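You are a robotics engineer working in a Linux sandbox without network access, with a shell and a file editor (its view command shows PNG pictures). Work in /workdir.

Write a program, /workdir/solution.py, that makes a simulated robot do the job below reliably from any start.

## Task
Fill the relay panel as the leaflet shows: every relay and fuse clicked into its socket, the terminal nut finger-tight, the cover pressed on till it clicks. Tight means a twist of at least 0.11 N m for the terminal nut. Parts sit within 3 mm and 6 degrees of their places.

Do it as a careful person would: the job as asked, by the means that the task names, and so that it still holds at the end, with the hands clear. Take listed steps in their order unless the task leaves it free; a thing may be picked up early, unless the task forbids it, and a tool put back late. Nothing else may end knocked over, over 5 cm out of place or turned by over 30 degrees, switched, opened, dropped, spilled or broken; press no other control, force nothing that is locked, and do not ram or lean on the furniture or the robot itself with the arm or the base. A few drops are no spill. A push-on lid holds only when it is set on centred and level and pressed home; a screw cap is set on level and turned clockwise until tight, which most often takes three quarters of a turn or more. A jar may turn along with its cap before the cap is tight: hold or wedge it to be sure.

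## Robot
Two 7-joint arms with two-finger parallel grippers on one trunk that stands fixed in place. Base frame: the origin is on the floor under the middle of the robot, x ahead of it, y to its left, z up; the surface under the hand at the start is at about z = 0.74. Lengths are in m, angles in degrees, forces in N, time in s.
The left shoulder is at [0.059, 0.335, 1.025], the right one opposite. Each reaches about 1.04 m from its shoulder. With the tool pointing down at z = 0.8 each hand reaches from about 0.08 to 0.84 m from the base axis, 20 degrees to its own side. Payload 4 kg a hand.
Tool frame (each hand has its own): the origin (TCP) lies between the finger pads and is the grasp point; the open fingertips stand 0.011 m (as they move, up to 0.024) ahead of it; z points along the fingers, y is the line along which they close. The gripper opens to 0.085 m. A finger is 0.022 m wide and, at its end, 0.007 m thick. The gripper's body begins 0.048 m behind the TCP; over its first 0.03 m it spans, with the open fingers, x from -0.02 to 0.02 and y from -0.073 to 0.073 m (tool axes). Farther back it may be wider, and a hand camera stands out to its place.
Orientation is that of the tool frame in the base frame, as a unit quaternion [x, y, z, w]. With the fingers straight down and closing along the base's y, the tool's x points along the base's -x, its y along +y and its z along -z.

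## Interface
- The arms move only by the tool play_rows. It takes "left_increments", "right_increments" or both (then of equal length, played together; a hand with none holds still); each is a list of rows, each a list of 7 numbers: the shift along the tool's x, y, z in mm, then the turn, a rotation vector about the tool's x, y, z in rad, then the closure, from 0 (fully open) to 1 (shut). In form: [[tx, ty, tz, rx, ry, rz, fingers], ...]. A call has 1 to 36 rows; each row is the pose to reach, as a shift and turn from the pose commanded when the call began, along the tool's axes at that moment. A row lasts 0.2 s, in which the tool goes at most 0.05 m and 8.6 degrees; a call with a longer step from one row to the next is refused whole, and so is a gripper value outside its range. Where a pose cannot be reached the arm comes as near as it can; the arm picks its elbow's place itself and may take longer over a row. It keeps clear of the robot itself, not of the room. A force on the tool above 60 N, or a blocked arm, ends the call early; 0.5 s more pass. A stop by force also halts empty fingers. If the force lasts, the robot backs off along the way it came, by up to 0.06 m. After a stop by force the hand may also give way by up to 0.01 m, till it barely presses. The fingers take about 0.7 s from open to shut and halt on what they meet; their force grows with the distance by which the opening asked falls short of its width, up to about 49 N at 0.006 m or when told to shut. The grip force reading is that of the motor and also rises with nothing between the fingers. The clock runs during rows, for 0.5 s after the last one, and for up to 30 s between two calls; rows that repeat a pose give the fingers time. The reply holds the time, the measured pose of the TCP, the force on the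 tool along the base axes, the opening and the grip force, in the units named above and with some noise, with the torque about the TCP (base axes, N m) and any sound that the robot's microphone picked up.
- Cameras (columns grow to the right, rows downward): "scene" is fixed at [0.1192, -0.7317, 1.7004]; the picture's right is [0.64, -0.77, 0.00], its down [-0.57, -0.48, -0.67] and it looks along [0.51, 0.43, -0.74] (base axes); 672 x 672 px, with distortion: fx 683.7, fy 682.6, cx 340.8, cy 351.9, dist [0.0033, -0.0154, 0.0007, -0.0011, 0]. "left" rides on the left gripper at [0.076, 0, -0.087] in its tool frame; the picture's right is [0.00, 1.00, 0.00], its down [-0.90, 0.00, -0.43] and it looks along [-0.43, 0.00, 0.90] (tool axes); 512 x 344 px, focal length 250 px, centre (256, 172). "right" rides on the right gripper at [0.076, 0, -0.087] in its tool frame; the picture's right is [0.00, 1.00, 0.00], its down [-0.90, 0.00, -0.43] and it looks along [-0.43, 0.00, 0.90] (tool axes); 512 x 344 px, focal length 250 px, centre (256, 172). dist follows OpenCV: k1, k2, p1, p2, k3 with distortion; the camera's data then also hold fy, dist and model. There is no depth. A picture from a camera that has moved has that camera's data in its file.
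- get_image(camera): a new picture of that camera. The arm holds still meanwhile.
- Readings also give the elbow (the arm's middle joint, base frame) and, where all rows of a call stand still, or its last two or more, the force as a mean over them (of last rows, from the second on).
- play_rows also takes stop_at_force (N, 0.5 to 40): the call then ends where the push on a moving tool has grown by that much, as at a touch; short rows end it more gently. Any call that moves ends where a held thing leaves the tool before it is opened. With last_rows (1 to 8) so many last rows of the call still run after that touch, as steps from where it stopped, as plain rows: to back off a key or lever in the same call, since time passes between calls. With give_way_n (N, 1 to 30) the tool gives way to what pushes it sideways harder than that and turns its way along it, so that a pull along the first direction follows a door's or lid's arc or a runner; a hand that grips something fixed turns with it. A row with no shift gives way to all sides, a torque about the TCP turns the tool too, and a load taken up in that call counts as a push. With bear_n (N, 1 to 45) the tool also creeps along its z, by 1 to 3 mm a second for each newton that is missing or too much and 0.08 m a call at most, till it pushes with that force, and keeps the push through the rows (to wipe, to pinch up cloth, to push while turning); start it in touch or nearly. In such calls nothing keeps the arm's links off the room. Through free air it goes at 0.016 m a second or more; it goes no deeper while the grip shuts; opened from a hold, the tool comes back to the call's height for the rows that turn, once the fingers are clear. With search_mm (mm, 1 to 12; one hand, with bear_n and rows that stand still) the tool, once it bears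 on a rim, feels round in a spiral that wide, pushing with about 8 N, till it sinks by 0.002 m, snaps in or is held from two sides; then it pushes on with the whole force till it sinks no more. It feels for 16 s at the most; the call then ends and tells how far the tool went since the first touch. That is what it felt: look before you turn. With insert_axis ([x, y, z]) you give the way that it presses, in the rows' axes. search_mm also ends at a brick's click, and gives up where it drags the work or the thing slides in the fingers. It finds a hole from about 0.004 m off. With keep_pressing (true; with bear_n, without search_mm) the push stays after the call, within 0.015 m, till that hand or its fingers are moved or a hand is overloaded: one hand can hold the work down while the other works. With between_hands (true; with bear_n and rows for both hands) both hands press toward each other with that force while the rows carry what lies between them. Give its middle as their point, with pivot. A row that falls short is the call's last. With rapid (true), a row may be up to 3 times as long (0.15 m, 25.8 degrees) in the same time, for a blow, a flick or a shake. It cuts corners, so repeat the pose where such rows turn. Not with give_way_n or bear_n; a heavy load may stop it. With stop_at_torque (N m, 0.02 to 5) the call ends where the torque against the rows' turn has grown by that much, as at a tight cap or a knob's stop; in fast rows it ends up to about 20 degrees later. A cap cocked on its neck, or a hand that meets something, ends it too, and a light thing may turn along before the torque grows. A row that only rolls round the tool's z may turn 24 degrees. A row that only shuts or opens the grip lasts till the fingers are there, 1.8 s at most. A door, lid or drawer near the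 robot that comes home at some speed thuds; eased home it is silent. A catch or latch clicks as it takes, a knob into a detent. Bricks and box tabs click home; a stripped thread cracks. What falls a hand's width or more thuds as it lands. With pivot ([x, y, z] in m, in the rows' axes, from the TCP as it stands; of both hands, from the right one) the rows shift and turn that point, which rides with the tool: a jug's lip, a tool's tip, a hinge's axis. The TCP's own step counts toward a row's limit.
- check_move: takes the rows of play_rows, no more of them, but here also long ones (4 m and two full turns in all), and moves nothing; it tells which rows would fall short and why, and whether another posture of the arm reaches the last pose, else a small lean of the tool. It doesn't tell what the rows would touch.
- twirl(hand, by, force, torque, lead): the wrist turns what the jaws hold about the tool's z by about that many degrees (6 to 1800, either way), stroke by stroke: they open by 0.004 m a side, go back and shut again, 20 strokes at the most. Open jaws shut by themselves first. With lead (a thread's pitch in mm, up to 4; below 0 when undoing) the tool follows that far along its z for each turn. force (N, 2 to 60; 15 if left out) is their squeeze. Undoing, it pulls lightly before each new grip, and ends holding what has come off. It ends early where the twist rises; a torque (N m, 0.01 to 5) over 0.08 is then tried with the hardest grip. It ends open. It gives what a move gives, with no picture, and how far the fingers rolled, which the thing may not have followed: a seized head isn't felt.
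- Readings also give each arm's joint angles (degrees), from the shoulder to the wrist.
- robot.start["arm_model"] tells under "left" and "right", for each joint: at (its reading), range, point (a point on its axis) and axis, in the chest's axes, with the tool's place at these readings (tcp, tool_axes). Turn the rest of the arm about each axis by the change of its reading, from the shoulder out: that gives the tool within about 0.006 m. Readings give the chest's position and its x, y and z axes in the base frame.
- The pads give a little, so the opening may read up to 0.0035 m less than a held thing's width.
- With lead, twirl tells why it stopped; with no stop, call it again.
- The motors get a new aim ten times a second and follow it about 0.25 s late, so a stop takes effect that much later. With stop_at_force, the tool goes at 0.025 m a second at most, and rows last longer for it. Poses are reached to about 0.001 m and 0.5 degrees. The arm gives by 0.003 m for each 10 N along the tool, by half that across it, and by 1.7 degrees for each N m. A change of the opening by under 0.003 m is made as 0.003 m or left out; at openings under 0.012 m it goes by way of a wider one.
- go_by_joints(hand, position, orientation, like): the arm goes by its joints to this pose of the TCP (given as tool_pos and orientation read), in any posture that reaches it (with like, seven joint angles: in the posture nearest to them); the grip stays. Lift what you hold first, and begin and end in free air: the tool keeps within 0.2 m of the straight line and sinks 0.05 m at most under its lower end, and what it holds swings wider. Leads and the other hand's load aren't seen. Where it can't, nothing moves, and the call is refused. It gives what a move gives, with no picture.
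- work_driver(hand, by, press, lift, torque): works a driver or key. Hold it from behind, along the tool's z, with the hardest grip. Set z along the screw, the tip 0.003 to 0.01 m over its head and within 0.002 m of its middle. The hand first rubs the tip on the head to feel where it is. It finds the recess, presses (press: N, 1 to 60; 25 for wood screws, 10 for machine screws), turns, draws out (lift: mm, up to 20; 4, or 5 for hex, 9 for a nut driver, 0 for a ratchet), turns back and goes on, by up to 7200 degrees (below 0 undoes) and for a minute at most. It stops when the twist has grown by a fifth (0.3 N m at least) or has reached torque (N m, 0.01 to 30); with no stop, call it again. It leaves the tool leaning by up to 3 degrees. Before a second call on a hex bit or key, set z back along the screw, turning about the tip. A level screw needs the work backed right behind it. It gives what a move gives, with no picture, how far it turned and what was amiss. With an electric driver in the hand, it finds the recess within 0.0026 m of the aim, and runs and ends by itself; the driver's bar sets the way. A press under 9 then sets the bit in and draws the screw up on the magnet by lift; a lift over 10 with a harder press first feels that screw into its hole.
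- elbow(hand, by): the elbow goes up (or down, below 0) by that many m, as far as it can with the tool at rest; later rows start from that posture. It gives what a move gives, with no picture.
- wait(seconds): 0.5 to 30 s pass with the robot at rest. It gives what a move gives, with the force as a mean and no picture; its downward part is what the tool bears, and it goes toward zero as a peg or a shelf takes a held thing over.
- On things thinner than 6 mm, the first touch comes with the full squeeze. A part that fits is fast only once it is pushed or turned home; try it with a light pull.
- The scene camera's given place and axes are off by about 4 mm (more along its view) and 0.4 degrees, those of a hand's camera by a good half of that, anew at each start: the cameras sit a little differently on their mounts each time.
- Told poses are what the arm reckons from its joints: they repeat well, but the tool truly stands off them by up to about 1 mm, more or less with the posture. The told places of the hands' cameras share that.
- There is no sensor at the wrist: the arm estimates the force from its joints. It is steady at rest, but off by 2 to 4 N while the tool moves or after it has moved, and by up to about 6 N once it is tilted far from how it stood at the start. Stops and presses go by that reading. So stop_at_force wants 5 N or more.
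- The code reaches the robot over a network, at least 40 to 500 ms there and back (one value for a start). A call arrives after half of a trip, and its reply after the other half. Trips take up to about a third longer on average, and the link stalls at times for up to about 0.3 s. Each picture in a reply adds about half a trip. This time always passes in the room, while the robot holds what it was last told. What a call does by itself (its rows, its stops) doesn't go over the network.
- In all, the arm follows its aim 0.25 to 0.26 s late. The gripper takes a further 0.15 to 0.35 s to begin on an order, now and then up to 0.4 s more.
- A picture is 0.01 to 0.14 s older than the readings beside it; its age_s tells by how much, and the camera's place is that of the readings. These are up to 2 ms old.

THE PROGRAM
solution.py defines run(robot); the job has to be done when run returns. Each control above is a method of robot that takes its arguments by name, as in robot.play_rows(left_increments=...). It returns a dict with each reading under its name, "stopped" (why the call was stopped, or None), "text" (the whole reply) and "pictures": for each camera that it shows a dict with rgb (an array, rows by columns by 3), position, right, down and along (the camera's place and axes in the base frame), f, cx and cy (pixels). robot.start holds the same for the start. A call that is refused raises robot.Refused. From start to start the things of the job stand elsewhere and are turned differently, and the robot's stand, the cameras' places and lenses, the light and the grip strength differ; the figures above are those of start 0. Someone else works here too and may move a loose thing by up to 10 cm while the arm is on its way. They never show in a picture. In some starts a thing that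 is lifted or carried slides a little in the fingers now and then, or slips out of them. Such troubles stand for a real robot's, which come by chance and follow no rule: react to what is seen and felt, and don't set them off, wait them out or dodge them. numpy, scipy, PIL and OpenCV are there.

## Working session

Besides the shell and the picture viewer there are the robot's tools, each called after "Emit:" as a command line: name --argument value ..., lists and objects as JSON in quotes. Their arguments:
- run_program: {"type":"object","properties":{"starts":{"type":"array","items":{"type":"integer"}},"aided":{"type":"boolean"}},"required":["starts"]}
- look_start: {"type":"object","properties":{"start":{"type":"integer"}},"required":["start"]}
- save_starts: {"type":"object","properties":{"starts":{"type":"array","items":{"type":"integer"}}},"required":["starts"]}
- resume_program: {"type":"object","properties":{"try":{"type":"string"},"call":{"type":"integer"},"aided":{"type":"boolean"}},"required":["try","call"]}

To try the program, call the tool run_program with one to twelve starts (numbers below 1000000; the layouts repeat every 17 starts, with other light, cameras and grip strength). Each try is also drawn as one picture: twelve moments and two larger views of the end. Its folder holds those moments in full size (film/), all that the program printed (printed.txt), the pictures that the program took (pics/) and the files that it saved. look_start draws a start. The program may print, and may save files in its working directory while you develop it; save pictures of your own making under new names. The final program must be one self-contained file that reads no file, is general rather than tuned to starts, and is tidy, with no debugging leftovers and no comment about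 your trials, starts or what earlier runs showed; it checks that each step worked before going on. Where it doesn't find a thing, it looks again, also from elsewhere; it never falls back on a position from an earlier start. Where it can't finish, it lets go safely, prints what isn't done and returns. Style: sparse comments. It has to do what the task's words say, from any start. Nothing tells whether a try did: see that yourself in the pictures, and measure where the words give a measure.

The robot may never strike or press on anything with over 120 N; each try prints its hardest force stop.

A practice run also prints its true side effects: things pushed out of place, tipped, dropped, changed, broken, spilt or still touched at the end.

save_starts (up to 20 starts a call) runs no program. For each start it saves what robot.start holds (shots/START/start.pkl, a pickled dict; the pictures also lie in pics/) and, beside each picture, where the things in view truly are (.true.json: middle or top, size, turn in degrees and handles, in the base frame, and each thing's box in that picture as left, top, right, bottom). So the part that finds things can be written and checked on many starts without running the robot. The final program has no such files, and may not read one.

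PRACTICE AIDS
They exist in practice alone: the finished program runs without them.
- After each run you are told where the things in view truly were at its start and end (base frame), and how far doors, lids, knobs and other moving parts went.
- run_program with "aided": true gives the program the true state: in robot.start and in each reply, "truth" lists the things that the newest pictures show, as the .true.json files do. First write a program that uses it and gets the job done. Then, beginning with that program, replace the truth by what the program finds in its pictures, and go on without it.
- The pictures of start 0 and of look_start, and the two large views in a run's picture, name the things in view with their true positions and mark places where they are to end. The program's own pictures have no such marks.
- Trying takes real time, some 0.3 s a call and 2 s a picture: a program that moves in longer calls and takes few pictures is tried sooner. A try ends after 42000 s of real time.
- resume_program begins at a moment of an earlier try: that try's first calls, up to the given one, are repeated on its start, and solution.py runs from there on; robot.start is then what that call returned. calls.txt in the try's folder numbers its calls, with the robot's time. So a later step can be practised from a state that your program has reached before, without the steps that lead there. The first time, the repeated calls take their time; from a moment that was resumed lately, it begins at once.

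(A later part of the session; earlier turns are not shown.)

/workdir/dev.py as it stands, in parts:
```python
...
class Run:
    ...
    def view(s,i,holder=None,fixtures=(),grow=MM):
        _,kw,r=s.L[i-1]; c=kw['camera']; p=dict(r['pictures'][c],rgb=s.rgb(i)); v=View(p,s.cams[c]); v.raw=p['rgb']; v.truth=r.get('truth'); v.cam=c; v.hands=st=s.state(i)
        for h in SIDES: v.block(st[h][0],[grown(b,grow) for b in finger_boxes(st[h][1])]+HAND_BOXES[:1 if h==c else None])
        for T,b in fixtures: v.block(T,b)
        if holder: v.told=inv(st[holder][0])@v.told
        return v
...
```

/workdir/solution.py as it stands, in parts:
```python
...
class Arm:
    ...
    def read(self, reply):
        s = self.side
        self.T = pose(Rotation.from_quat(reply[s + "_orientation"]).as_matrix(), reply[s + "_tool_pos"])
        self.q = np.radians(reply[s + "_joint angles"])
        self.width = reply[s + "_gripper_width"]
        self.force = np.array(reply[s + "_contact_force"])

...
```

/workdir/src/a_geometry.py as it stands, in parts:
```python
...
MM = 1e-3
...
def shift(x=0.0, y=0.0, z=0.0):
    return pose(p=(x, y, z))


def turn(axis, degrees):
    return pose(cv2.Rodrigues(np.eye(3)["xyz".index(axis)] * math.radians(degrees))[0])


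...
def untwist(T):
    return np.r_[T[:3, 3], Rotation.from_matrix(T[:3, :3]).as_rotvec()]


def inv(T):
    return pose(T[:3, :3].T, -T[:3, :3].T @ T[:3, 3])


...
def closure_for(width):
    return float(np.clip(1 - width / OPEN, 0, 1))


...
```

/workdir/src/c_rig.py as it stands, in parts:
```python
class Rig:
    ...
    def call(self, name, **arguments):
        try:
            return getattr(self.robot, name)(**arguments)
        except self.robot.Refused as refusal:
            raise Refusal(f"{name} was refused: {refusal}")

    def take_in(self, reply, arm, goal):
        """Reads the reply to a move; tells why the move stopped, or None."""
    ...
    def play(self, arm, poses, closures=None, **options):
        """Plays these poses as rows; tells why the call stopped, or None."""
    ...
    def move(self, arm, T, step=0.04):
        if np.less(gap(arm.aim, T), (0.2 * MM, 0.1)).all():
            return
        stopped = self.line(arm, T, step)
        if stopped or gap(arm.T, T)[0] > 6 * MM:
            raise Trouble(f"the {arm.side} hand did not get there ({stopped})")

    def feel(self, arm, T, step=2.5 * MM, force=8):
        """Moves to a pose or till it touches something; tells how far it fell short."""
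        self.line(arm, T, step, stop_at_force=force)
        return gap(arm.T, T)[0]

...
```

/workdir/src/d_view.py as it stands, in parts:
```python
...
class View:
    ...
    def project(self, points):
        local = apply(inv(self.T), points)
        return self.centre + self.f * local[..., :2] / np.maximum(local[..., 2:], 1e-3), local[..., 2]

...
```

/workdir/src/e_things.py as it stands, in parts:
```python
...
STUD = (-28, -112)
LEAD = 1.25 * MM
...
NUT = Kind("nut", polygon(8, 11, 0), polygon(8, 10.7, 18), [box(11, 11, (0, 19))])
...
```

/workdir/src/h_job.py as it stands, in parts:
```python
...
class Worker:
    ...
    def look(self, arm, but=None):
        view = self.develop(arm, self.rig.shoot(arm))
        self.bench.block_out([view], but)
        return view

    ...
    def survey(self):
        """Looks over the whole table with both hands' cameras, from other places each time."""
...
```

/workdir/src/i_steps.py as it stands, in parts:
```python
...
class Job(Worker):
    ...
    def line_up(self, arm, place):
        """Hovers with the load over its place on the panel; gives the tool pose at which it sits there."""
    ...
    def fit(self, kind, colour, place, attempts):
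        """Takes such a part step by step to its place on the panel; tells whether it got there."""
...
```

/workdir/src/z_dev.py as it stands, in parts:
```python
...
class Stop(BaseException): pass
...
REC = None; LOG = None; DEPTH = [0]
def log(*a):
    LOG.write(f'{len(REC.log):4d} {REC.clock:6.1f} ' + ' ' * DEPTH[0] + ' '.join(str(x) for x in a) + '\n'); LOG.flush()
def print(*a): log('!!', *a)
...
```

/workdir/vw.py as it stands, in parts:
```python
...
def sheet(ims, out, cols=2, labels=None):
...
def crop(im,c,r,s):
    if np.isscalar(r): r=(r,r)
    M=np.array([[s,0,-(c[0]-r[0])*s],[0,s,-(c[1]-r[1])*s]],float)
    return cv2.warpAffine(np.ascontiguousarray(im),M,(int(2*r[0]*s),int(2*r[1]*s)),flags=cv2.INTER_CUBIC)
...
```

```bash
cd /workdir; for s in 0 1 2 3 4 5; do echo "--- $s"; grep -E '!!|REFUSED|survey|search_near|detour|lay_down|examine' runs/009_start$s/log.txt | cut -c1-150 | uniq -f2 -c | sed 's/^ *//' | head -45; done
```

```text
--- 0
1    0    0.0 survey 
1   46   84.3 survey -> missing []
1   60  125.2   REFUSED go_by_joints it found no way there; nothing moved
1  129  263.0   note detour=[ 0.35 -0.18  0.84]
1  212  409.9   note detour=[ 0.44 -0.23  0.84]
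6  508  972.8   REFUSED go_by_joints it found no way there; nothing moved
1  518  978.3   note detour=[0.42 0.01 0.89]
1  546 1047.8  !! the right hand did not get there (None); trying again
1  566 1084.5   note detour=[ 0.67 -0.05  0.84]
1  621 1181.7   REFUSED go_by_joints it found no way there; nothing moved
1  649 1260.3  !! the right hand did not get there (None); trying again
1  781 1512.0   note detour=[ 0.65 -0.66  0.92]
1  795 1533.5  !! the fingers did not get the cover (opening 14 mm); trying again
1  801 1539.1  !! the cover's handle is out of reach; trying again
1  801 1539.1   survey 
1  848 1630.4   survey -> missing []
3  862 1662.3  !! the fingers did not get the cover (opening 14 mm); trying again
1  892 1696.2  !! the cover's handle is out of reach; trying again
1  892 1696.2   survey 
1  938 1790.5   survey -> missing []
4  952 1821.8  !! the fingers did not get the cover (opening 14 mm); trying again
--- 1
1    0    0.0 survey 
1   46  106.7 survey -> missing []
1   67  166.8  !! the fingers did not get the grey relay (opening 31 mm); trying again
1   88  217.3  !! the grey relay cannot be handed over as it is held; trying again
5   90  221.3   REFUSED go_by_joints it found no way there; nothing moved
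3  139  317.5  !! a pose is out of the right arm's reach; trying again
1  141  317.5  lay_down left
1  166  372.0  !! the fingers did not get the black relay (opening 0 mm); trying again
1  243  545.3   note detour=[ 0.29 -0.48  1.02]
7  299  660.7   REFUSED go_by_joints it found no way there; nothing moved
1  429  914.2   note detour=[ 0.42 -0.01  0.89]
6  534 1125.7   REFUSED go_by_joints it found no way there; nothing moved
1  544 1133.2   note detour=[0.42 0.01 0.9 ]
1  571 1213.9   note detour=[ 0.29 -0.48  1.02]
1  580 1237.0  !! there is no room to grip the blue fuse; trying again
11  580 1237.0  !! the blue fuse cannot be gripped; trying again
1  580 1237.0 !! not done 2 blue
2  641 1437.4   note detour=[ 0.42 -0.05  0.93]
1  642 1446.6  !! the right arm finds no clear way; trying again
1  814 1840.1  !! the fingers did not get the cover (opening 14 mm); trying again
1  820 1845.9  !! the cover's handle is out of reach; trying again
1  820 1845.9   survey 
1  867 1947.7   survey -> missing []
1  881 1980.8  !! the fingers did not get the cover (opening 14 mm); trying again
1  887 1987.8  !! the cover's handle is out of reach; trying again
1  887 1987.8   survey 
1  933 2092.1   survey -> missing []
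2  947 2127.3  !! the fingers did not get the cover (opening 14 mm); trying again
1  965 2150.0  !! the cover's handle is out of reach; trying again
1  965 2150.0   survey 
1 1011 2258.7   survey -> missing []
1 1019 2283.2  !! the cover's handle is out of reach; trying again
1 1019 2283.2   survey 
1 1065 2390.3   survey -> missing []
--- 2
1    0    0.0 survey 
1   46   92.2 survey -> missing []
1   53  112.5  !! there is no room to grip the grey relay; trying again
6  106  225.2   REFUSED go_by_joints it found no way there; nothing moved
1  116  231.8   note detour=[0.42 0.01 0.89]
1  186  385.6  !! the right hand did not get there (None); trying again
12  227  476.6  !! the grey relay cannot be gripped; trying again
1  227  476.6 !! not done 0 grey
6  319  666.7   REFUSED go_by_joints it found no way there; nothing moved
1  329  673.6   note detour=[ 0.42 -0.01  0.89]
5  370  752.8   REFUSED go_by_joints it found no way there; nothing moved
1  378  758.2   note detour=[0.42 0.01 0.89]
6  420  858.5   REFUSED go_by_joints it found no way there; nothing moved
1  430  865.1   note detour=[0.42 0.01 0.89]
3  524 1093.2   REFUSED go_by_joints it found no way there; nothing moved
1  528 1096.6   note detour=[ 0.42 -0.02  0.89]
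1  676 1423.2  !! the right hand did not get there (None); trying again
1  771 1627.7   note detour=[ 0.7  -0.51  0.92]
1  793 1681.7  !! the cover did not click on; trying again
--- 3
1    0    0.0 survey 
1   46   96.0 survey -> missing []
2  161  343.4    REFUSED go_by_joints it found no way there; nothing moved
1  163  344.8    note detour=[ 0.66 -0.15  0.87]
6  190  425.2   REFUSED go_by_joints it found no way there; nothing moved
1  200  432.6   note detour=[0.42 0.02 0.89]
6  404  906.5   REFUSED go_by_joints it found no way there; nothing moved
1  414  914.0   note detour=[0.42 0.01 0.89]
1  474 1045.3  !! the blue fuse has slid in the fingers; trying again
1  474 1045.3  examine right
1  585 1294.5   lay_down left
1  672 1471.7   note detour=[ 0.45 -0.18  0.84]
1  841 1867.5  !! the cover's handle is out of reach; trying again
1  841 1867.5   survey 
1  888 1973.6   survey -> missing []
1  896 1991.4  !! the cover's handle is out of reach; trying again
1  896 1991.4   survey 
1  942 2100.0   survey -> missing []
1  950 2117.1  !! the cover's handle is out of reach; trying again
1  950 2117.1   survey 
1  996 2229.4   survey -> missing []
1 1004 2247.2  !! the cover's handle is out of reach; trying again
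1 1004 2247.2   survey 
1 1050 2357.7   survey -> missing []
1 1064 2385.9  !! the fingers did not get the cover (opening 14 mm); trying again
1 1070 2391.4  !! the cover's handle is out of reach; trying again
1 1070 2391.4   survey 
1 1116 2501.2   survey -> missing []
1 1130 2530.9  !! the fingers did not get the cover (opening 14 mm); trying again
--- 4
1    0    0.0 survey 
1   46   98.4 survey -> missing []
1   86  232.5  !! the right hand did not get there (None); trying again
1  160  399.1    note detour=[ 0.67 -0.2   0.87]
1  226  542.2   lay_down right
6  410  942.8   REFUSED go_by_joints it found no way there; nothing moved
1  420  950.6   note detour=[0.42 0.01 0.89]
5  462 1057.4   REFUSED go_by_joints it found no way there; nothing moved
1  470 1063.8   note detour=[0.42 0.02 0.89]
1  512 1163.5   lay_down left
1  564 1263.4  !! there is no room to grip the blue fuse; trying again
11  564 1263.4  !! the blue fuse cannot be gripped; trying again
1  564 1263.4 !! not done 2 blue
3  584 1305.0  !! a pose is out of the left arm's reach; trying again
1  586 1305.0  lay_down right
1  650 1442.5  !! the fingers did not get the red fuse (opening 22 mm); trying again
1  676 1482.6  !! the fingers did not get the red fuse (opening 0 mm); trying again
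10  676 1482.6  !! the red fuse cannot be gripped; trying again
1  676 1482.6 !! not done 2 red
1  817 1838.6  !! the cover's handle is out of reach; trying again
1  817 1838.6   survey 
1  864 1945.2   survey -> missing []
1  872 1972.9  !! the cover's handle is out of reach; trying again
1  872 1972.9   survey 
1  918 2079.9   survey -> missing []
1  926 2106.1  !! the cover's handle is out of reach; trying again
1  926 2106.1   survey 
1  972 2217.9   survey -> missing []
2  986 2256.7  !! the fingers did not get the cover (opening 14 mm); trying again
1 1004 2282.4  !! the cover's handle is out of reach; trying again
1 1004 2282.4   survey 
1 1050 2392.2   survey -> missing []
2 1064 2429.7  !! the fingers did not get the cover (opening 14 mm); trying again
--- 5
1    0    0.0 survey 
1   46   97.9 survey -> missing []
3  102  244.7  !! the black relay cannot be handed over as it is held; trying again
1  104  244.7  lay_down left
1  310  699.2   note detour=[ 0.29 -0.48  1.02]
6  487 1093.2   REFUSED go_by_joints it found no way there; nothing moved
1  497 1102.1   note detour=[0.42 0.01 0.89]
1  524 1178.6   note detour=[ 0.29 -0.48  1.02]
2  704 1584.8   lay_down right
1  727 1630.2   note detour=[0.45 0.06 0.88]
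1  741 1658.4   lay_down right
1  746 1668.9   note detour=[0.26 0.03 0.81]
9  751 1689.5  !! the right hand did not get there (None); trying again
```

```bash
cd /workdir; sed -n '/==== red nut/,$p' runs/009_start0/log.txt | cut -c1-210 | awk 'NR<12 || /stroke=(0|1|2|8|16|24|32|40|4[1-9]|5.) / || !/stroke=/' | head -60
```

```text
 690 1326.1 fit ==== red nut
 690 1326.1  plan -> nut at [ 0.439 -0.38   0.749] q0.73 l1.93 tilt1 err [ 0.4 -1.   0.2] t0 right seat c0.4 w22 o38 lean1
 690 1326.1  pick nut
 697 1333.6   plan -> nut at [ 0.44 -0.38  0.75] q0.72 l1.95 tilt0 err [ 0.7 -0.6  0.6] t0 right seat c0.4 w22 o38 lean0
 701 1340.4   close_on -> 20.4 F[-1.3 -1.1 -0.3]
 703 1342.8  screw_on right
 705 1344.4    note moved=1.3926
 705 1344.4   line_up -> correction [-0.1  0.2 -0. ]
 708 1350.0   feel -> short 7.7 [-0.3 -0.2  7.7]
 709 1351.8   note stroke=0 w=0.0204 z=0.0075 r=[-0.18 -0.02 -0.04] f=48.7 F=[-3.  -0.6  0.6] q=[-10.  45. -18.  85.  16.  53.  55.]
 710 1351.8   [{'name': 'terminal nut', 'centre': [0.592, -0.322, 0.801], 'size': [0.022, 0.022, 0.019], 'yaw': 134.0, 'tilt': 0, 'foot_top_z': [0.791, 0.81]}]
 712 1356.7   note stroke=1 w=0.0204 z=0.0072 r=[ 0.09 -0.25 -0.01] f=18.8 F=[-3.5 -1.7  0.4] q=[-21.  50. -39.  85.  34.  58.  40.]
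 714 1362.6   note stroke=2 w=0.0204 z=0.0064 r=[ 0.2  -0.11 -0.17] f=18.3 F=[-3.2 -1.9 -1.1] q=[-30.  60. -61.  84.  54.  68.  27.]
 716 1367.7     . play_rows stopped in row 4 (right hand): the torque grew by the amount asked; the commanded pose is now the measured one
 724 1385.8     . play_rows stopped in row 4 (right hand): the torque grew by the amount asked; the commanded pose is now the measured one
 726 1389.6     . play_rows stopped in row 4 (right hand): the torque grew by the amount asked; the commanded pose is now the measured one
 726 1389.6   note stroke=8 w=0.0216 z=0.0067 r=[-0.02  0.13 -0.21] f=18.2 F=[ 0.5 -0.2 -0.2] q=[-34.  73. -83.  84.  72.  85.  49.]
 727 1389.6   [{'name': 'terminal nut', 'centre': [0.592, -0.322, 0.8], 'size': [0.022, 0.022, 0.019], 'yaw': -140.0, 'tilt': 0, 'foot_top_z': [0.79, 0.809]}]
 739 1419.6     . play_rows stopped in row 5 (right hand): the torque grew by the amount asked; the commanded pose is now the measured one
 743 1428.6     . play_rows stopped in row 4 (right hand): the torque grew by the amount asked; the commanded pose is now the measured one
 743 1428.6   note stroke=16 w=0.022 z=0.0048 r=[-0.02  0.04  0.01] f=18.6 F=[-0.7  0.9 -0.1] q=[-34.  81. -94.  84.  82.  95.  40.]
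 744 1428.6   [{'name': 'terminal nut', 'centre': [0.592, -0.322, 0.799], 'size': [0.022, 0.022, 0.019], 'yaw': -93.0, 'tilt': 0, 'foot_top_z': [0.789, 0.808]}]
 746 1433.8     . play_rows stopped in row 5 (right hand): the torque grew by the amount asked; the commanded pose is now the measured one
 754 1452.7     . play_rows stopped in row 4 (right hand): the torque grew by the amount asked; the commanded pose is now the measured one
 758 1463.2     . play_rows stopped in row 6 (right hand): the torque grew by the amount asked; the commanded pose is now the measured one
 760 1466.7     . play_rows stopped in row 3 (right hand): the torque grew by the amount asked; the commanded pose is now the measured one
 760 1466.7   note stroke=24 w=0.0216 z=0.0038 r=[-0.14  0.14 -0.03] f=16.7 F=[ 0.5  1.1 -0.1] q=[-33.  84. -98.  84.  85.  99.  49.]
 761 1466.7   [{'name': 'terminal nut', 'centre': [0.592, -0.322, 0.798], 'size': [0.022, 0.022, 0.019], 'yaw': -1.0, 'tilt': 0, 'foot_top_z': [0.788, 0.807]}]
 771 1495.0     . play_rows stopped in row 6 (right hand): the torque grew by the amount asked; the commanded pose is now the measured one
 773 1499.2     . play_rows stopped in row 4 (right hand): the torque grew by the amount asked; the commanded pose is now the measured one
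 777 1508.5     . play_rows stopped in row 4 (right hand): the torque grew by the amount asked; the commanded pose is now the measured one
 777 1508.5   note stroke=32 w=0.022 z=0.0028 r=[-0.08  0.16  0.09] f=23.2 F=[ 1.4  1.2 -0.3] q=[-33.  84. -98.  85.  85.  98.  47.]
 778 1508.5   [{'name': 'terminal nut', 'centre': [0.592, -0.322, 0.797], 'size': [0.022, 0.022, 0.019], 'yaw': 57.0, 'tilt': 0, 'foot_top_z': [0.787, 0.806]}]
 781 1512.0 fit ==== black cover
 781 1512.0  fetch_cover cover at [ 0.63  -0.576  0.778] q0.00 l0.00 tilt0
 781 1512.0   note detour=[ 0.65 -0.66  0.92]
 795 1533.5  !! the fingers did not get the cover (opening 14 mm); trying again
 795 1533.5  fetch_cover cover at [ 0.63  -0.576  0.777] q0.61 l1.21 tilt0
 801 1539.1  !! the cover's handle is out of reach; trying again
 801 1539.1  fetch_cover None
 801 1539.1   survey 
 848 1630.4   survey -> missing []
 848 1630.4  fetch_cover -> cover at [ 0.63  -0.576  0.778] q0.00 l0.00 tilt0
 848 1630.4  fetch_cover cover at [ 0.63  -0.576  0.778] q0.00 l0.00 tilt0
 862 1662.3  !! the fingers did not get the cover (opening 14 mm); trying again
 862 1662.3  fetch_cover cover at [ 0.63  -0.574  0.78 ] q0.62 l1.25 tilt1
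 874 1675.4  !! the fingers did not get the cover (opening 14 mm); trying again
 874 1675.4  fetch_cover cover at [ 0.63  -0.576  0.779] q0.57 l1.24 tilt1
 886 1690.6  !! the fingers did not get the cover (opening 14 mm); trying again
 886 1690.6  fetch_cover cover at [ 0.631 -0.576  0.779] q0.60 l1.25 tilt0
 892 1696.2  !! the cover's handle is out of reach; trying again
 892 1696.2  fetch_cover None
 892 1696.2   survey 
 938 1790.5   survey -> missing []
 938 1790.5  fetch_cover -> cover at [ 0.631 -0.576  0.778] q0.00 l0.00 tilt0
 938 1790.5  fetch_cover cover at [ 0.631 -0.576  0.778] q0.00 l0.00 tilt0
 952 1821.8  !! the fingers did not get the cover (opening 14 mm); trying again
 952 1821.8  fetch_cover cover at [ 0.631 -0.576  0.779] q0.63 l1.25 tilt1
 964 1837.2  !! the fingers did not get the cover (opening 14 mm); trying again
 964 1837.2  fetch_cover cover at [ 0.632 -0.576  0.779] q0.61 l1.26 tilt0
```

```bash
cd /workdir; sed -n '/==== black cover/,$p' runs/009_start2/log.txt | cut -c1-230 | head -40; grep -h -B3 '==== black cover' runs/009_start[1-4]/log.txt | cut -c1-250
```

```text
 771 1627.7 fit ==== black cover
 771 1627.7  fetch_cover cover at [ 0.684 -0.43   0.778] q0.00 l0.00 tilt0
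 771 1627.7   note detour=[ 0.7  -0.51  0.92]
 783 1649.7   close_on -> 13.9 F[-0.4 -1.4  0.5]
 785 1652.1  press_on right
 785 1652.1    note height=0.91
 789 1656.3    note moved=3.8537
 789 1656.3   line_up -> correction [ -0.  -0. -15.]
 791 1663.1   feel -> short 2.7 [0.3 1.1 2.4]
 792 1680.2   press -> off [0.3 2.6 1.9] F[ 3.6 -2.5  5.4]
 793 1681.7  !! the cover did not click on; trying again
 793 1681.7  press_on right
 795 1682.6    note moved=4.3391
 795 1682.6   line_up -> correction [ -0.   0. -15.]
 797 1689.5   feel -> short 3.8 [0.3 1.2 3.6]
 798 1693.8      . play_rows  heard: snap
 798 1693.8   press -> off [0.5 2.5 0.7] F[-2.2  0.3  2.2]
 795 1809.2     . play_rows stopped in row 3 (right hand): the torque grew by the amount asked; the commanded pose is now the measured one
 795 1809.2   note stroke=32 w=0.0204 z=0.0033 r=[ 0.34  0.47 -0.05] f=18.1 F=[ 3.  -0.7  0.4] q=[ -2.  82. -94.  70.  84.  97.  26.]
 796 1809.2   [{'name': 'terminal nut', 'centre': [0.592, -0.072, 0.796], 'size': [0.022, 0.022, 0.019], 'yaw': -108.0, 'tilt': 0, 'foot_top_z': [0.787, 0.806]}]
 799 1813.6 fit ==== black cover
--
 766 1619.0   note stroke=33 w=0.0211 z=0.0022 r=[-0.2  -0.13  0.08] f=18.1 F=[-0.5  0.3 -1.2] q=[-21.  83. -96.  82.  84.  97.   6.]
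 768 1623.5     . play_rows stopped in row 3 (right hand): the torque grew by the amount asked; the commanded pose is now the measured one
 768 1623.5   note stroke=34 w=0.0211 z=0.002 r=[-0.35 -0.11 -0.15] f=18.1 F=[-0.7  0.8  0.2] q=[-22.  84. -98.  82.  85.  98.  36.]
 771 1627.7 fit ==== black cover
--
 829 1845.8   note stroke=46 w=0.0207 z=-0.0005 r=[0.1  0.52 0.03] f=19.6 F=[-1.5 -0.4  0.1] q=[ -28.   82.  -95.   84.   83.   96. -170.]
 831 1851.4     . play_rows stopped in row 5 (right hand): the torque grew by the amount asked; the commanded pose is now the measured one
 831 1851.4   note stroke=47 w=0.0205 z=-0.0 r=[ 0.03  0.4  -0.05] f=21.1 F=[1.5 0.  0.6] q=[ -28.   83.  -96.   84.   84.   97. -152.]
 834 1855.8 fit ==== black cover
--
 805 1813.5     . play_rows stopped in row 4 (right hand): the torque grew by the amount asked; the commanded pose is now the measured one
 805 1813.5   note stroke=32 w=0.022 z=0.0014 r=[-0.32  0.17 -0.05] f=20.3 F=[ 1.1  1.  -0.1] q=[ -33.   83.  -96.   85.   84.   97. -144.]
 806 1813.5   [{'name': 'terminal nut', 'centre': [0.592, -0.322, 0.796], 'size': [0.022, 0.022, 0.019], 'yaw': 46.0, 'tilt': 0, 'foot_top_z': [0.787, 0.806]}]
 809 1818.8 fit ==== black cover
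```

```bash
cd /workdir; cat > t.py <<'EOF'
from dev import *
for s in range(6):
    R=Run(f'009_start{s}'); L=R.L
    E=np.array([e[2]['right_elbow'] for e in L if e[0]!='get_image' and not isinstance(e[2],str)])
    E2=np.array([e[2]['left_elbow'] for e in L if e[0]!='get_image' and not isinstance(e[2],str)])
    print(s,'panel',R.panel[:2,3],'right elbow min y',E[E[:,1].argmin()],'min z',E[:,2].min(),'left max y',E2[E2[:,1].argmax()],E2[:,2].min())
    seen=0
    for l in open(R.d+'/log.txt'):
        if 'did not get there' in l and seen<2:
            seen+=1; i=int(l.split()[0]); n,kw,r=L[i-1]; side='right' if 'right' in l else 'left'
            p=next(e[2] for e in L[i-2::-1] if e[0]!='get_image' and not isinstance(e[2],str))
            print('  ',i,n,np.round(kw.get(side+'_increments',[[0]])[-1],2),'from',p[side+'_tool_pos'],p[side+'_joint angles'],'to',r[side+'_tool_pos'],r[side+'_joint angles'])
            print('     ',[x for x in r['text'].splitlines() if ':' not in x[:28]][:3])
EOF
OMP_NUM_THREADS=1 python t.py
```

```text
0 panel [ 0.621 -0.211] right elbow min y [ 0.401 -0.57   1.081] min z 1.0691 left max y [0.255 0.469 1.371] 1.1069
   546 play_rows [ -0.6   -0.18 -45.2   -0.     0.    -0.01   0.81] from [0.5739, -0.1505, 0.8167] [4.1, 48.5, -26.7, 82.6, 23.8, 54.6, 52.3] to [0.5739, -0.1523, 0.8619] [2.8, 44.8, -28.5, 80.9, 22.3, 59.5, 54.7]
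      ["right joints allow a turn about the tool's z of: [290.0, -140.0]"]
   649 play_rows [  0.95  -0.86 -45.19  -0.     0.     0.01   0.81] from [0.5731, -0.2422, 0.8165] [-5.3, 45.7, -25.3, 88.2, 23.2, 51.3, -117.2] to [0.5741, -0.2421, 0.862] [-5.3, 42.1, -26.0, 85.2, 20.7, 57.8, -115.7]
      ["right joints allow a turn about the tool's z of: [120.0, -320.0]"]
1 panel [0.62 0.04] right elbow min y [ 0.287 -0.482  1.345] min z 1.081 left max y [0.295 0.553 1.293] 1.1349
2 panel [ 0.62  -0.109] right elbow min y [ 0.438 -0.496  1.107] min z 1.0719 left max y [0.24 0.49 1.37] 1.1262
   186 play_rows [  1.37  -1.71 -47.56  -0.    -0.    -0.05   0.62] from [0.6646, -0.097, 0.8189] [11.7, 60.2, -24.2, 54.2, 22.4, 69.2, -35.2] to [0.6663, -0.0948, 0.8668] [12.5, 58.0, -24.7, 49.5, 21.9, 76.0, -31.6]
      ["right joints allow a turn about the tool's z of: [160.0, -220.0]"]
   676 play_rows [  4.9   -0.81 -45.55   0.    -0.     0.     0.81] from [0.5733, -0.1922, 0.8161] [-0.6, 47.3, -27.0, 85.7, 24.6, 52.9, 56.3] to [0.5726, -0.1866, 0.8618] [-0.3, 43.6, -28.2, 83.2, 22.8, 58.8, 56.9]
      ["right joints allow a turn about the tool's z of: [290.0, -140.0]"]
3 panel [ 0.62  -0.161] right elbow min y [ 0.271 -0.546  1.318] min z 1.0759 left max y [0.339 0.555 1.245] 1.1269
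4 panel [ 0.62  -0.209] right elbow min y [ 0.4   -0.569  1.093] min z 1.0749 left max y [0.337 0.608 1.177] 1.1112
   86 play_rows [  0.54  -3.54 -51.86  -0.01   0.     0.     0.62] from [0.6649, -0.1061, 0.8152] [10.1, 60.4, -25.6, 55.0, 23.4, 68.7, -32.2] to [0.6667, -0.1052, 0.8691] [11.3, 57.5, -25.4, 50.3, 22.4, 76.0, -31.4]
      ["right joints allow a turn about the tool's z of: [160.0, -220.0]"]
5 panel [ 0.62  -0.009] right elbow min y [ 0.254 -0.471  1.371] min z 1.167 left max y [0.331 0.546 1.263] 1.1268
   751 play_rows [  -0.37 -140.      0.31    0.      0.      0.      0.55] from [0.255, 0.0297, 0.8049] [73.7, 57.1, -26.5, 96.4, 57.3, 83.9, -166.6] to [0.3167, 0.1192, 0.8051] [71.8, 63.8, -24.1, 74.6, 60.3, 89.4, -150.6]
      ['right hand out of reach, approached as far as the arm can: row 4 (row 4: the arm would meet the other arm; short by 0.032 m and 0.0 degrees)', "right joints allow a turn about the tool's z of: [30.0, -50.0]"]
   754 play_rows [  -0.37 -140.      0.31   -0.      0.     -0.      0.55] from [0.2546, 0.0295, 0.8061] [73.6, 57.0, -26.7, 96.6, 57.4, 84.0, -166.8] to [0.3158, 0.1184, 0.8049] [71.8, 63.8, -24.3, 74.7, 60.4, 89.5, -150.8]
      ['right hand out of reach, approached as far as the arm can: row 4 (row 4: the arm would meet the other arm; short by 0.032 m and 0.0 degrees)', "right joints allow a turn about the tool's z of: [30.0, -30.0]"]
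```

```bash
cd /workdir; sed -n '/==== red nut/,$p' runs/009_start5/log.txt | cut -c1-160 | head -24; grep -A14 -m1 'twirl' runs/005_start0/printed.txt | cut -c1-400; grep -n twirl runs/00[2-5]*/calls.txt | cut -c1-200
```

```text
 691 1566.2 fit ==== red nut
 691 1566.2  plan -> nut at [ 0.456 -0.091  0.75 ] q0.75 l1.90 tilt2 err [-0.1  1.1  0.8] t0 right seat c0.5 w22 o38 lean2
 691 1566.2  pick nut
 698 1573.6   plan -> nut at [ 0.456 -0.091  0.748] q0.77 l1.99 tilt180 err [-0.1  0.8 -1.2] t0 right move c5.2 w22 o38 lean0
 702 1582.0   close_on -> 20.3 F[-0.8  0.1  1.6]
 704 1584.8   lay_down right
 709 1598.8  plan -> nut at [0.415 0.005 0.754] q0.77 l1.99 tilt130 err [-40.9  97.1   5.3] t0 right move c5.3 w22 o38 lean0
 709 1598.8  pick nut
 716 1607.9   plan -> nut at [0.425 0.    0.75 ] q0.71 l2.02 tilt89 err [-1.   2.1 -0.2] t90 right move c5.3 w22 o38 lean2
 720 1616.2   close_on -> 20.3 F[-0.8  0.   2. ]
 722 1619.2   lay_down right
 727 1630.2  plan -> nut at [0.415 0.005 0.756] q0.71 l2.02 tilt40 err [-11.2   7.    5.7] t90 right seat c0.6 w22 o38 lean40
 727 1630.2  pick nut
 727 1630.2   note detour=[0.45 0.06 0.88]
 735 1644.9   plan -> nut at [ 0.424 -0.001  0.75 ] q0.44 l1.66 tilt98 right move c5.3 w22 o38 lean3
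 739 1655.8   close_on -> 21.6 F[ 0.3 -0.5  1.9]
 741 1658.4   lay_down right
 746 1668.9  plan -> nut at [0.415 0.005 0.756] q0.44 l1.66 tilt50 right seat c0.8 w22 o38 lean50
 746 1668.9  pick nut
 746 1668.9   note detour=[0.26 0.03 0.81]
 751 1689.5  !! the right hand did not get there (None); trying again
 751 1689.5  plan -> nut at [0.415 0.005 0.756] q0.44 l1.66 tilt50 err [11.  -5.7  6.5] t180 right seat c0.5 w22 o38 lean50
 751 1689.5  pick nut
 754 1693.6  !! the right hand did not get there (None); trying again
twirl 195.8 [0.5917, -0.322, 0.8193] F [-0.2, 0.1, -0.9] w 0.0328 0.1 (array([-1.1, -0.4, -5.8]), array([  -0.7,   -0.5, -178.3])) None ['fingers rolled: 720.0', 'strokes: 5']
[0.07, 0.07, -0.09] [ 0.4415683   0.85695666  0.75572757  1.53414441 -0.65275314  1.00880031
 -2.6790804 ]
shot 18 0.6 
[{'name': 'terminal nut', 'centre': [0.592, -0.322, 0.799], 'size': [0.022, 0.022, 0.019], 'yaw': -178.0, 'tilt': 0, 'foot_top_z': [0.789, 0.808]}]
twirl 254.7 [0.5924, -0.3221, 0.8168] F [-0.2, -0.6, -0.3] w 0.0324 0.1 (array([-0.4, -0.3, -3.3]), array([  -0.4,   -2. , -178. ])) None ['fingers rolled: 720.0', 'strokes: 5']
[0.26, 0.09, -0.17] [ 0.47298423  0.87964594  0.80110613  1.53065375 -0.67718775  1.02101761
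 -2.67733507]
shot 19 0.6 
[{'name': 'terminal nut', 'centre': [0.592, -0.322, 0.796], 'size': [0.022, 0.022, 0.019], 'yaw': -174.0, 'tilt': 0, 'foot_top_z': [0.787, 0.806]}]
twirl 313.1 [0.5917, -0.3219, 0.815] F [1.2, -1.5, -0.2] w 0.0324 0.1 (array([-1.1, -0.5, -1.5]), array([   0.2,   -1.6, -178.1])) None ['fingers rolled: 720.0', 'strokes: 5']
[0.33, 0.25, 0.08] [ 0.47298423  0.88837259  0.8115781   1.52367244 -0.69115038  1.03672558
 -2.66511777]
shot 20 0.6 
[{'name': 'terminal nut', 'centre': [0.592, -0.322, 0.794], 'size': [0.022, 0.022, 0.019], 'yaw': -159.0, 'tilt': 0, 'foot_top_z': [0.784, 0.803]}]
runs/005_start0/calls.txt:66:66 195.8 s twirl
runs/005_start0/calls.txt:68:68 254.7 s twirl
runs/005_start0/calls.txt:70:70 313.1 s twirl
runs/005_start0/calls.txt:72:72 334.4 s twirl
```

```bash
cd /workdir; cat > t.py <<'EOF'
from dev import *
R=Run('009_start5'); ims=[];lab=[]
for i in range(691,len(R.L)):
    if R.L[i-1][0]=='get_image':
        v=R.view(i); t=[t for t in v.truth if 'nut' in t['name']]
        if t:
            u,d=v.project(np.array(t[0]['centre'])); r=.022*v.f/d
            ims.append(crop(v.raw,u,r,160/(2*r)*1.0001)[:160,:160]); lab.append(f"{i} t{t[0]['tilt']}")
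print(len(ims)); sheet(ims[:18],'v/a.png',6,lab)
for s,i in ((0,546),(0,649),(2,186),(4,86)):
    R=Run(f'009_start{s}')
    for k in range(i-4,i+1):
        n,kw,r=R.L[k-1]; print(s,k,np.round(kw['right_increments'][-1],2),r['right_tool_pos'],r['right_gripper_width'],r['right_contact_force'],[x[:150] for x in r['text'].splitlines() if 'short' in x or 'stop' in x])
EOF
OMP_NUM_THREADS=1 python t.py
```

```text
15
0 542 [0. 0. 0. 0. 0. 0. 1.] [0.5739, -0.1498, 0.8162] 0.0088 [-2.4, 0.1, 8.1] []
0 543 [0. 0. 0. 0. 0. 0. 1.] [0.5737, -0.1491, 0.811] 0.0088 [-13.6, -4.5, 40.9] []
0 544 [0.   0.   0.   0.   0.   0.   0.81] [0.5737, -0.1491, 0.811] 0.0164 [0.1, 0.4, -1.6] []
0 545 [  0.43   0.17 -30.     0.     0.     0.     0.81] [0.5739, -0.1505, 0.8167] 0.0164 [-0.8, -1.3, 0.1] []
0 546 [ -0.6   -0.18 -45.2   -0.     0.    -0.01   0.81] [0.5739, -0.1523, 0.8619] 0.0164 [0.1, 0.8, -1.2] []
0 645 [0. 0. 0. 0. 0. 0. 1.] [0.5739, -0.241, 0.8157] 0.0088 [1.1, -0.4, 3.1] []
0 646 [0. 0. 0. 0. 0. 0. 1.] [0.5736, -0.2413, 0.811] 0.0088 [-12.8, -3.3, 41.3] []
0 647 [0.   0.   0.   0.   0.   0.   0.81] [0.5737, -0.2413, 0.811] 0.0164 [0.4, -0.2, -0.7] []
0 648 [  0.26  -0.25 -30.     0.     0.     0.     0.81] [0.5731, -0.2422, 0.8165] 0.0164 [0.0, 0.6, -1.0] []
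0 649 [  0.95  -0.86 -45.19  -0.     0.     0.01   0.81] [0.5741, -0.2421, 0.862] 0.0164 [0.2, 0.2, -1.4] []
2 182 [0. 0. 0. 0. 0. 0. 1.] [0.6657, -0.0958, 0.8211] 0.0281 [0.9, -1.6, 6.5] []
2 183 [0. 0. 0. 0. 0. 0. 1.] [0.666, -0.0951, 0.8163] 0.0281 [-11.4, -5.5, 36.6] []
2 184 [0.   0.   0.   0.   0.   0.   0.62] [0.666, -0.0951, 0.8163] 0.0316 [-1.0, -0.7, 0.6] []
2 185 [  0.36  -0.13 -30.     0.     0.     0.     0.62] [0.6646, -0.097, 0.8189] 0.0316 [-0.4, 0.7, -0.6] []
2 186 [  1.37  -1.71 -47.56  -0.    -0.    -0.05   0.62] [0.6663, -0.0948, 0.8668] 0.0316 [-0.6, -0.1, -0.4] []
4 82 [0. 0. 0. 0. 0. 0. 1.] [0.6653, -0.1039, 0.8217] 0.0281 [-2.3, 4.6, 7.8] []
4 83 [0. 0. 0. 0. 0. 0. 1.] [0.6656, -0.1037, 0.816] 0.0281 [-13.3, -1.4, 37.2] []
4 84 [0.   0.   0.   0.   0.   0.   0.62] [0.6655, -0.1037, 0.816] 0.0317 [1.6, 0.1, -1.4] []
4 85 [  0.48  -0.18 -30.     0.     0.     0.     0.62] [0.6649, -0.1061, 0.8152] 0.032 [0.8, 3.7, -4.5] []
4 86 [  0.54  -3.54 -51.86  -0.01   0.     0.     0.62] [0.6667, -0.1052, 0.8691] 0.0317 [0.1, -0.7, -3.6] []
```

```bash
cd /workdir; cat > t.py <<'EOF'
from dev import *
R=Run('009_start0')
for k in range(541,547):
    n,kw,r=R.L[k-1]; print(k,{a:(np.round(b,2).tolist() if 'incr' in a and k==545 else b if 'incr' not in a else len(b)) for a,b in kw.items()},r['stopped']); print('   ',[x for x in r['text'].splitlines() if not x.startswith(('left','chest','right_joint','right_or','right_elb','right joints'))])
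EOF
OMP_NUM_THREADS=1 python t.py; awk '$1>=536 && $1<=548' runs/009_start0/log.txt | cut -c1-200
```

```text
541 {'right_increments': 16, 'stop_at_force': 6} stopped in row 12 (right hand): the force on the tool changed by as much as was asked; the commanded pose now lies on the row's line, as far along as the tool got
    ['clock: 1024.7', 'right_tool_pos: [0.5738, -0.1506, 0.8199]', 'right_contact_force: [-0.7, -2.3, -0.7]', 'right_wrist_torque: [0.49, -0.02, -0.03]', 'right_gripper_width: 0.0088', 'right_grasp_force: 48.7', "stopped in row 12 (right hand): the force on the tool changed by as much as was asked; the commanded pose now lies on the row's line, as far along as the tool got"]
542 {'right_increments': 5, 'bear_n': 45, 'search_mm': 4, 'insert_axis': [-0.014143535883970994, 2.0005001250312376e-05, 0.9998999749937486]} None
    ['clock: 1041.9', 'right_tool_pos: [0.5739, -0.1498, 0.8162]', 'right_contact_force: [-2.4, 0.1, 8.1]', 'right_mean force: [-0.3, -1.54, 7.39]', 'right_wrist_torque: [0.09, -0.02, -0.28]', 'right_gripper_width: 0.0088', 'right_grasp_force: 49.1', 'the right tool went since the first touch: [-0.0001, 0.0009, -0.0033]']
543 {'right_increments': 5, 'bear_n': 45} None
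    ['clock: 1043.5', 'right_tool_pos: [0.5737, -0.1491, 0.811]', 'right_contact_force: [-13.6, -4.5, 40.9]', 'right_mean force: [-9.25, -3.1, 29.75]', 'right_wrist_torque: [-0.01, 0.43, -0.12]', 'right_gripper_width: 0.0088', 'right_grasp_force: 48.5', 'heard: snap']
544 {'right_increments': 1} None
    ['clock: 1045.5', 'right_tool_pos: [0.5737, -0.1491, 0.811]', 'right_contact_force: [0.1, 0.4, -1.6]', 'right_mean force: [0.01, 0.44, -1.46]', 'right_wrist_torque: [-0.04, 0.06, -0.21]', 'right_gripper_width: 0.0164', 'right_grasp_force: 0.1']
545 {'right_increments': [[0.14, 0.06, -10.0, 0.0, 0.0, 0.0, 0.81], [0.28, 0.11, -20.0, 0.0, 0.0, 0.0, 0.81], [0.43, 0.17, -30.0, 0.0, 0.0, 0.0, 0.81]]} None
    ['clock: 1046.7', 'right_tool_pos: [0.5739, -0.1505, 0.8167]', 'right_contact_force: [-0.8, -1.3, 0.1]', 'right_wrist_torque: [0.25, 0.0, -0.07]', 'right_gripper_width: 0.0164', 'right_grasp_force: 0.1']
546 {'right_increments': 3} None
    ['clock: 1047.8', 'right_tool_pos: [0.5739, -0.1523, 0.8619]', 'right_contact_force: [0.1, 0.8, -1.2]', 'right_wrist_torque: [0.0, 0.12, -0.2]', 'right_gripper_width: 0.0164', 'right_grasp_force: 0.1']
 538 1019.3    note moved=2.4581
 538 1019.3   line_up -> correction [ 0.3  0.7 -0. ]
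 541 1024.7   feel -> short 8.0 [-0.3  0.2  8. ]
 542 1041.9   press -> off [-0.2  1.   4.3] F[-2.4  0.1  8.1]
 543 1043.5      . play_rows  heard: snap
 543 1043.5   press -> off [-0.4  1.7 -0.9] F[-13.6  -4.5  40.9]
 546 1047.8  !! the right hand did not get there (None); trying again
 546 1047.8 fit ==== yellow fuse
 546 1047.8  plan -> yellow fuse at [0.742 0.041 0.744] q0.61 l0.14 tilt91 err [-0.2 -2.2  0.3] t87 left pass c2.0 w29 o45 lean11
 546 1047.8  pick yellow fuse
```

View /workdir/v/a.png

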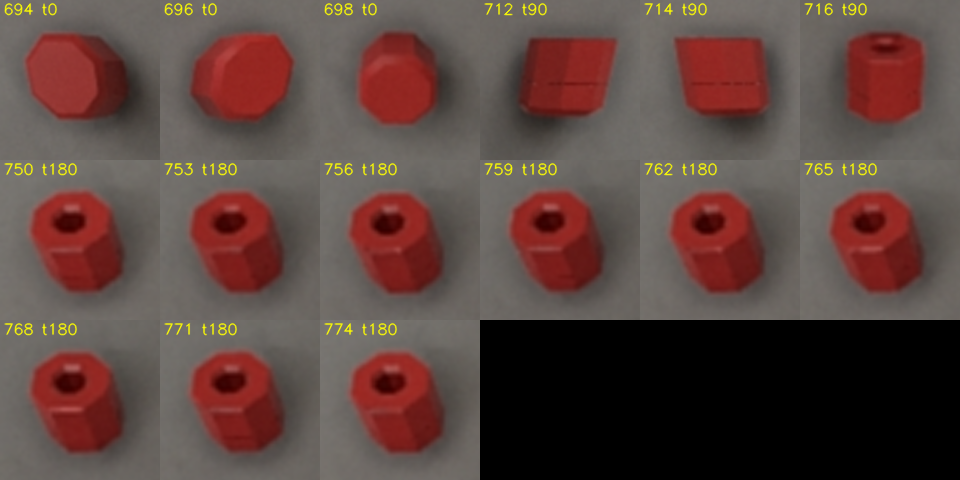

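```bash
cd /workdir; cat > exp.py <<'EOF'
"""python exp.py FILE: solution.py = geometry, arm, rig + FILE"""
import sys
s=''.join(open(f'src/{n}.py').read() for n in ('a_geometry','b_arm','c_rig'))+'''
np.set_printoptions(suppress=True,linewidth=200,precision=2)
def show(tag,r,s='right'):
    print(tag,r['clock'],r[s+'_tool_pos'],'F',r[s+'_contact_force'],'T',r[s+'_wrist_torque'],'w',r[s+'_gripper_width'],r[s+'_grasp_force'],'q',np.round(r[s+'_joint angles']).astype(int).tolist(),[x[:160] for x in r['text'].splitlines() if not x.startswith(('left_','right_','clock','chest','right joints','left joints'))])
    return r
'''+open(sys.argv[1]).read()
open('solution.py','w').write(s)
EOF
cat > e1.py <<'EOF'
def run(robot):
    z=lambda d,c:[0,0,d,0,0,0,c]
    show('wait',robot.wait(seconds=.5))
    show('bear',robot.play_rows(right_increments=[z(0,1)]*5,bear_n=45))
    show('wait',robot.wait(seconds=1))
    show('open',robot.play_rows(right_increments=[z(0,.62)]))
    show('wait',robot.wait(seconds=1))
    for k in range(4): show('up1',robot.play_rows(right_increments=[z(-2,.62)]))
    show('up',robot.play_rows(right_increments=[z(-10,.62),z(-20,.62),z(-30,.62)]))
EOF
python exp.py e1.py; sed -n 82,84p runs/009_start4/calls.txt; grep -n 'screw_on\|feel -> short' runs/009_start2/log.txt | tail -4 | cut -c1-100
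```

```text
82 225.4 s play_rows
83 227.2 s play_rows
84 229.7 s play_rows
310: 689 1441.2  screw_on right
313: 694 1449.4   feel -> short 7.8 [0.1 0.  7.8]
368: 791 1663.1   feel -> short 2.7 [0.3 1.1 2.4]
374: 797 1689.5   feel -> short 3.8 [0.3 1.2 3.6]
```

Emit:
resume_program --try "009_start4" --call 82

```text
start 4: the program ran to its end; ended at 241 s after 10 calls; force stops 0; side effects: fp relay4 is still touched; picture: runs/010_start4/film.png
truly, at the start (base frame, m): grey panel relay middle [0.737, -0.126, 0.754], turned -22.0 degrees; black panel relay middle [0.661, 0.242, 0.754], turned -162.0 degrees; purple panel relay middle [0.722, 0.152, 0.759], turned -26.0 degrees; black panel relay middle [0.678, 0.298, 0.754], turned -169.0 degrees; grey panel relay middle [0.444, 0.098, 0.754], turned 136.0 degrees; green thirty amp fuse middle [0.839, 0.119, 0.744], turned -74.0 degrees; blue sixty amp fuse middle [0.732, 0.009, 0.744], turned 117.0 degrees; yellow twenty amp fuse middle [0.731, -0.065, 0.744], turned 119.0 degrees; red fifty amp fuse middle [0.506, -0.152, 0.744], turned 99.0 degrees; orange forty amp fuse middle [0.343, -0.08, 0.744], turned -98.0 degrees; red fifty amp fuse middle [0.727, -0.218, 0.744], turned 177.0 degrees; yellow twenty amp fuse middle [0.397, 0.262, 0.744], turned 46.0 degrees; orange forty amp fuse middle [0.499, -0.058, 0.744], turned 41.0 degrees; green thirty amp fuse middle [0.473, 0.018, 0.744], turned 134.0 degrees; blue sixty amp fuse middle [0.875, 0.057, 0.744], turned -40.0 degrees; terminal nut middle [0.462, -0.164, 0.749], turned 46.0 degrees
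truly, at the end (base frame, m): grey panel relay middle [0.737, -0.126, 0.754], turned -22.0 degrees; black panel relay middle [0.661, 0.242, 0.754], turned -162.0 degrees; purple panel relay middle [0.722, 0.152, 0.759], turned -26.0 degrees; black panel relay middle [0.678, 0.298, 0.754], turned -169.0 degrees; grey panel relay middle [0.666, -0.104, 0.79], turned 90.0 degrees; green thirty amp fuse middle [0.839, 0.119, 0.744], turned -74.0 degrees; blue sixty amp fuse middle [0.732, 0.009, 0.744], turned 117.0 degrees; yellow twenty amp fuse middle [0.731, -0.065, 0.744], turned 119.0 degrees; red fifty amp fuse middle [0.506, -0.152, 0.744], turned 99.0 degrees; orange forty amp fuse middle [0.343, -0.08, 0.744], turned -98.0 degrees; red fifty amp fuse middle [0.727, -0.218, 0.744], turned 177.0 degrees; yellow twenty amp fuse middle [0.397, 0.262, 0.744], turned 46.0 degrees; orange forty amp fuse middle [0.499, -0.058, 0.744], turned 41.0 degrees; green thirty amp fuse middle [0.473, 0.018, 0.744], turned 134.0 degrees; blue sixty amp fuse middle [0.875, 0.057, 0.744], turned -40.0 degrees; terminal nut middle [0.462, -0.164, 0.749], turned 46.0 degrees
wait 226.7 [0.6654, -0.1039, 0.8218] F [-2.2, 4.6, 7.6] T [-0.02, 0.15, -0.06] w 0.0281 41.7 q [10, 60, -27, 55, 24, 69, -33] []
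bear 228.5 [0.6655, -0.1039, 0.8159] F [-14.7, -1.5, 37.8] T [-0.15, 0.45, 0.04] w 0.0281 41.7 q [10, 60, -26, 56, 24, 68, -33] ['heard: snap']
wait 230.3 [0.6655, -0.1039, 0.8159] F [-14.8, -1.6, 37.7] T [-0.13, 0.42, 0.03] w 0.0281 41.9 q [10, 60, -26, 56, 24, 68, -33] []
open 232.8 [0.6655, -0.104, 0.8159] F [0.2, 0.0, -0.8] T [-0.09, 0.05, 0.07] w 0.0328 0.0 q [10, 60, -26, 56, 24, 68, -33] []
wait 234.6 [0.6655, -0.1039, 0.8159] F [0.3, 0.0, -0.7] T [-0.1, 0.06, 0.07] w 0.0328 0.1 q [10, 60, -26, 56, 24, 68, -33] []
up1 236.4 [0.6657, -0.1043, 0.8052] F [-6.4, 1.5, 20.3] T [-0.2, 0.34, -0.17] w 0.0317 6.3 q [10, 61, -25, 55, 24, 68, -32] []
up1 237.4 [0.6657, -0.1042, 0.8053] F [-5.8, 2.2, 19.0] T [-0.1, 0.31, -0.16] w 0.0313 5.6 q [10, 61, -25, 55, 24, 68, -32] []
up1 238.5 [0.6658, -0.1042, 0.8054] F [-4.5, 2.8, 16.0] T [-0.11, 0.27, -0.18] w 0.0313 5.1 q [10, 61, -25, 55, 24, 68, -32] []
up1 239.5 [0.6658, -0.1042, 0.8055] F [-3.5, 3.3, 13.3] T [-0.05, 0.23, -0.18] w 0.031 3.9 q [10, 61, -25, 55, 24, 68, -32] []
up 240.9 [0.6653, -0.1073, 0.8236] F [-1.2, 2.4, -4.7] T [-0.2, 0.0, -0.28] w 0.0335 1.5 q [10, 60, -25, 54, 23, 70, -32] ['stopped in row 3 (right hand): the held thing left the tool; the commanded pose is now the measured one']
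```

```bash
cd /workdir
python - <<'EOF'
s=open('exp.py').read()
s=s.replace("import sys","import sys,glob").replace("for n in ('a_geometry','b_arm','c_rig'))","for n in ([f[4:-3] for f in sorted(glob.glob('src/[a-z]_*.py'))] if 'full' in sys.argv else ('a_geometry','b_arm','c_rig')))")
open('exp.py','w').write(s)
EOF
cat > e2.py <<'EOF'
def work(self):
    self.doubted=False; self.survey()
    self.fit(NUT, "red", shift(*np.multiply(STUD, MM), 44 * MM) @ turn("z", 112.5), 4)
def screw_on(self,arm,place):
    rig=self.rig; T=self.line_up(arm,place)
    rig.move(arm, shift(z=0.025) @ T, 0.02); rig.move(arm, shift(z=0.014) @ T, 5 * MM)
    height = rig.feel(arm, T, MM, 6); start=arm.aim.copy(); arm.load=None; s=arm.side
    for k in range(62):
        r=rig.call('twirl',hand=s,by=45,force=15,torque=0.16,lead=1.25); rig.take_in(r,arm,None)
        d=untwist(inv(start)@arm.T)
        show(f'{k} {np.round(d[:3]*1e3,1)} {np.round(np.degrees(d[3:]),1)}',r,s)
        if k%8==0 or k>44: self.look(arm); log([(t['centre'],t['yaw']) for t in REC.last or [] if "nut" in t["name"]])
        rig.play(arm,[start@shift(z=min(height,(k+1)*LEAD/8))@turn('z',a) for a in (22.5,0)],[closure_for(arm.width)]*2)
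    raise Stop()
Job.work=work; Job.screw_on=screw_on
EOF
python exp.py e2.py full
```

```text
(no output)
```

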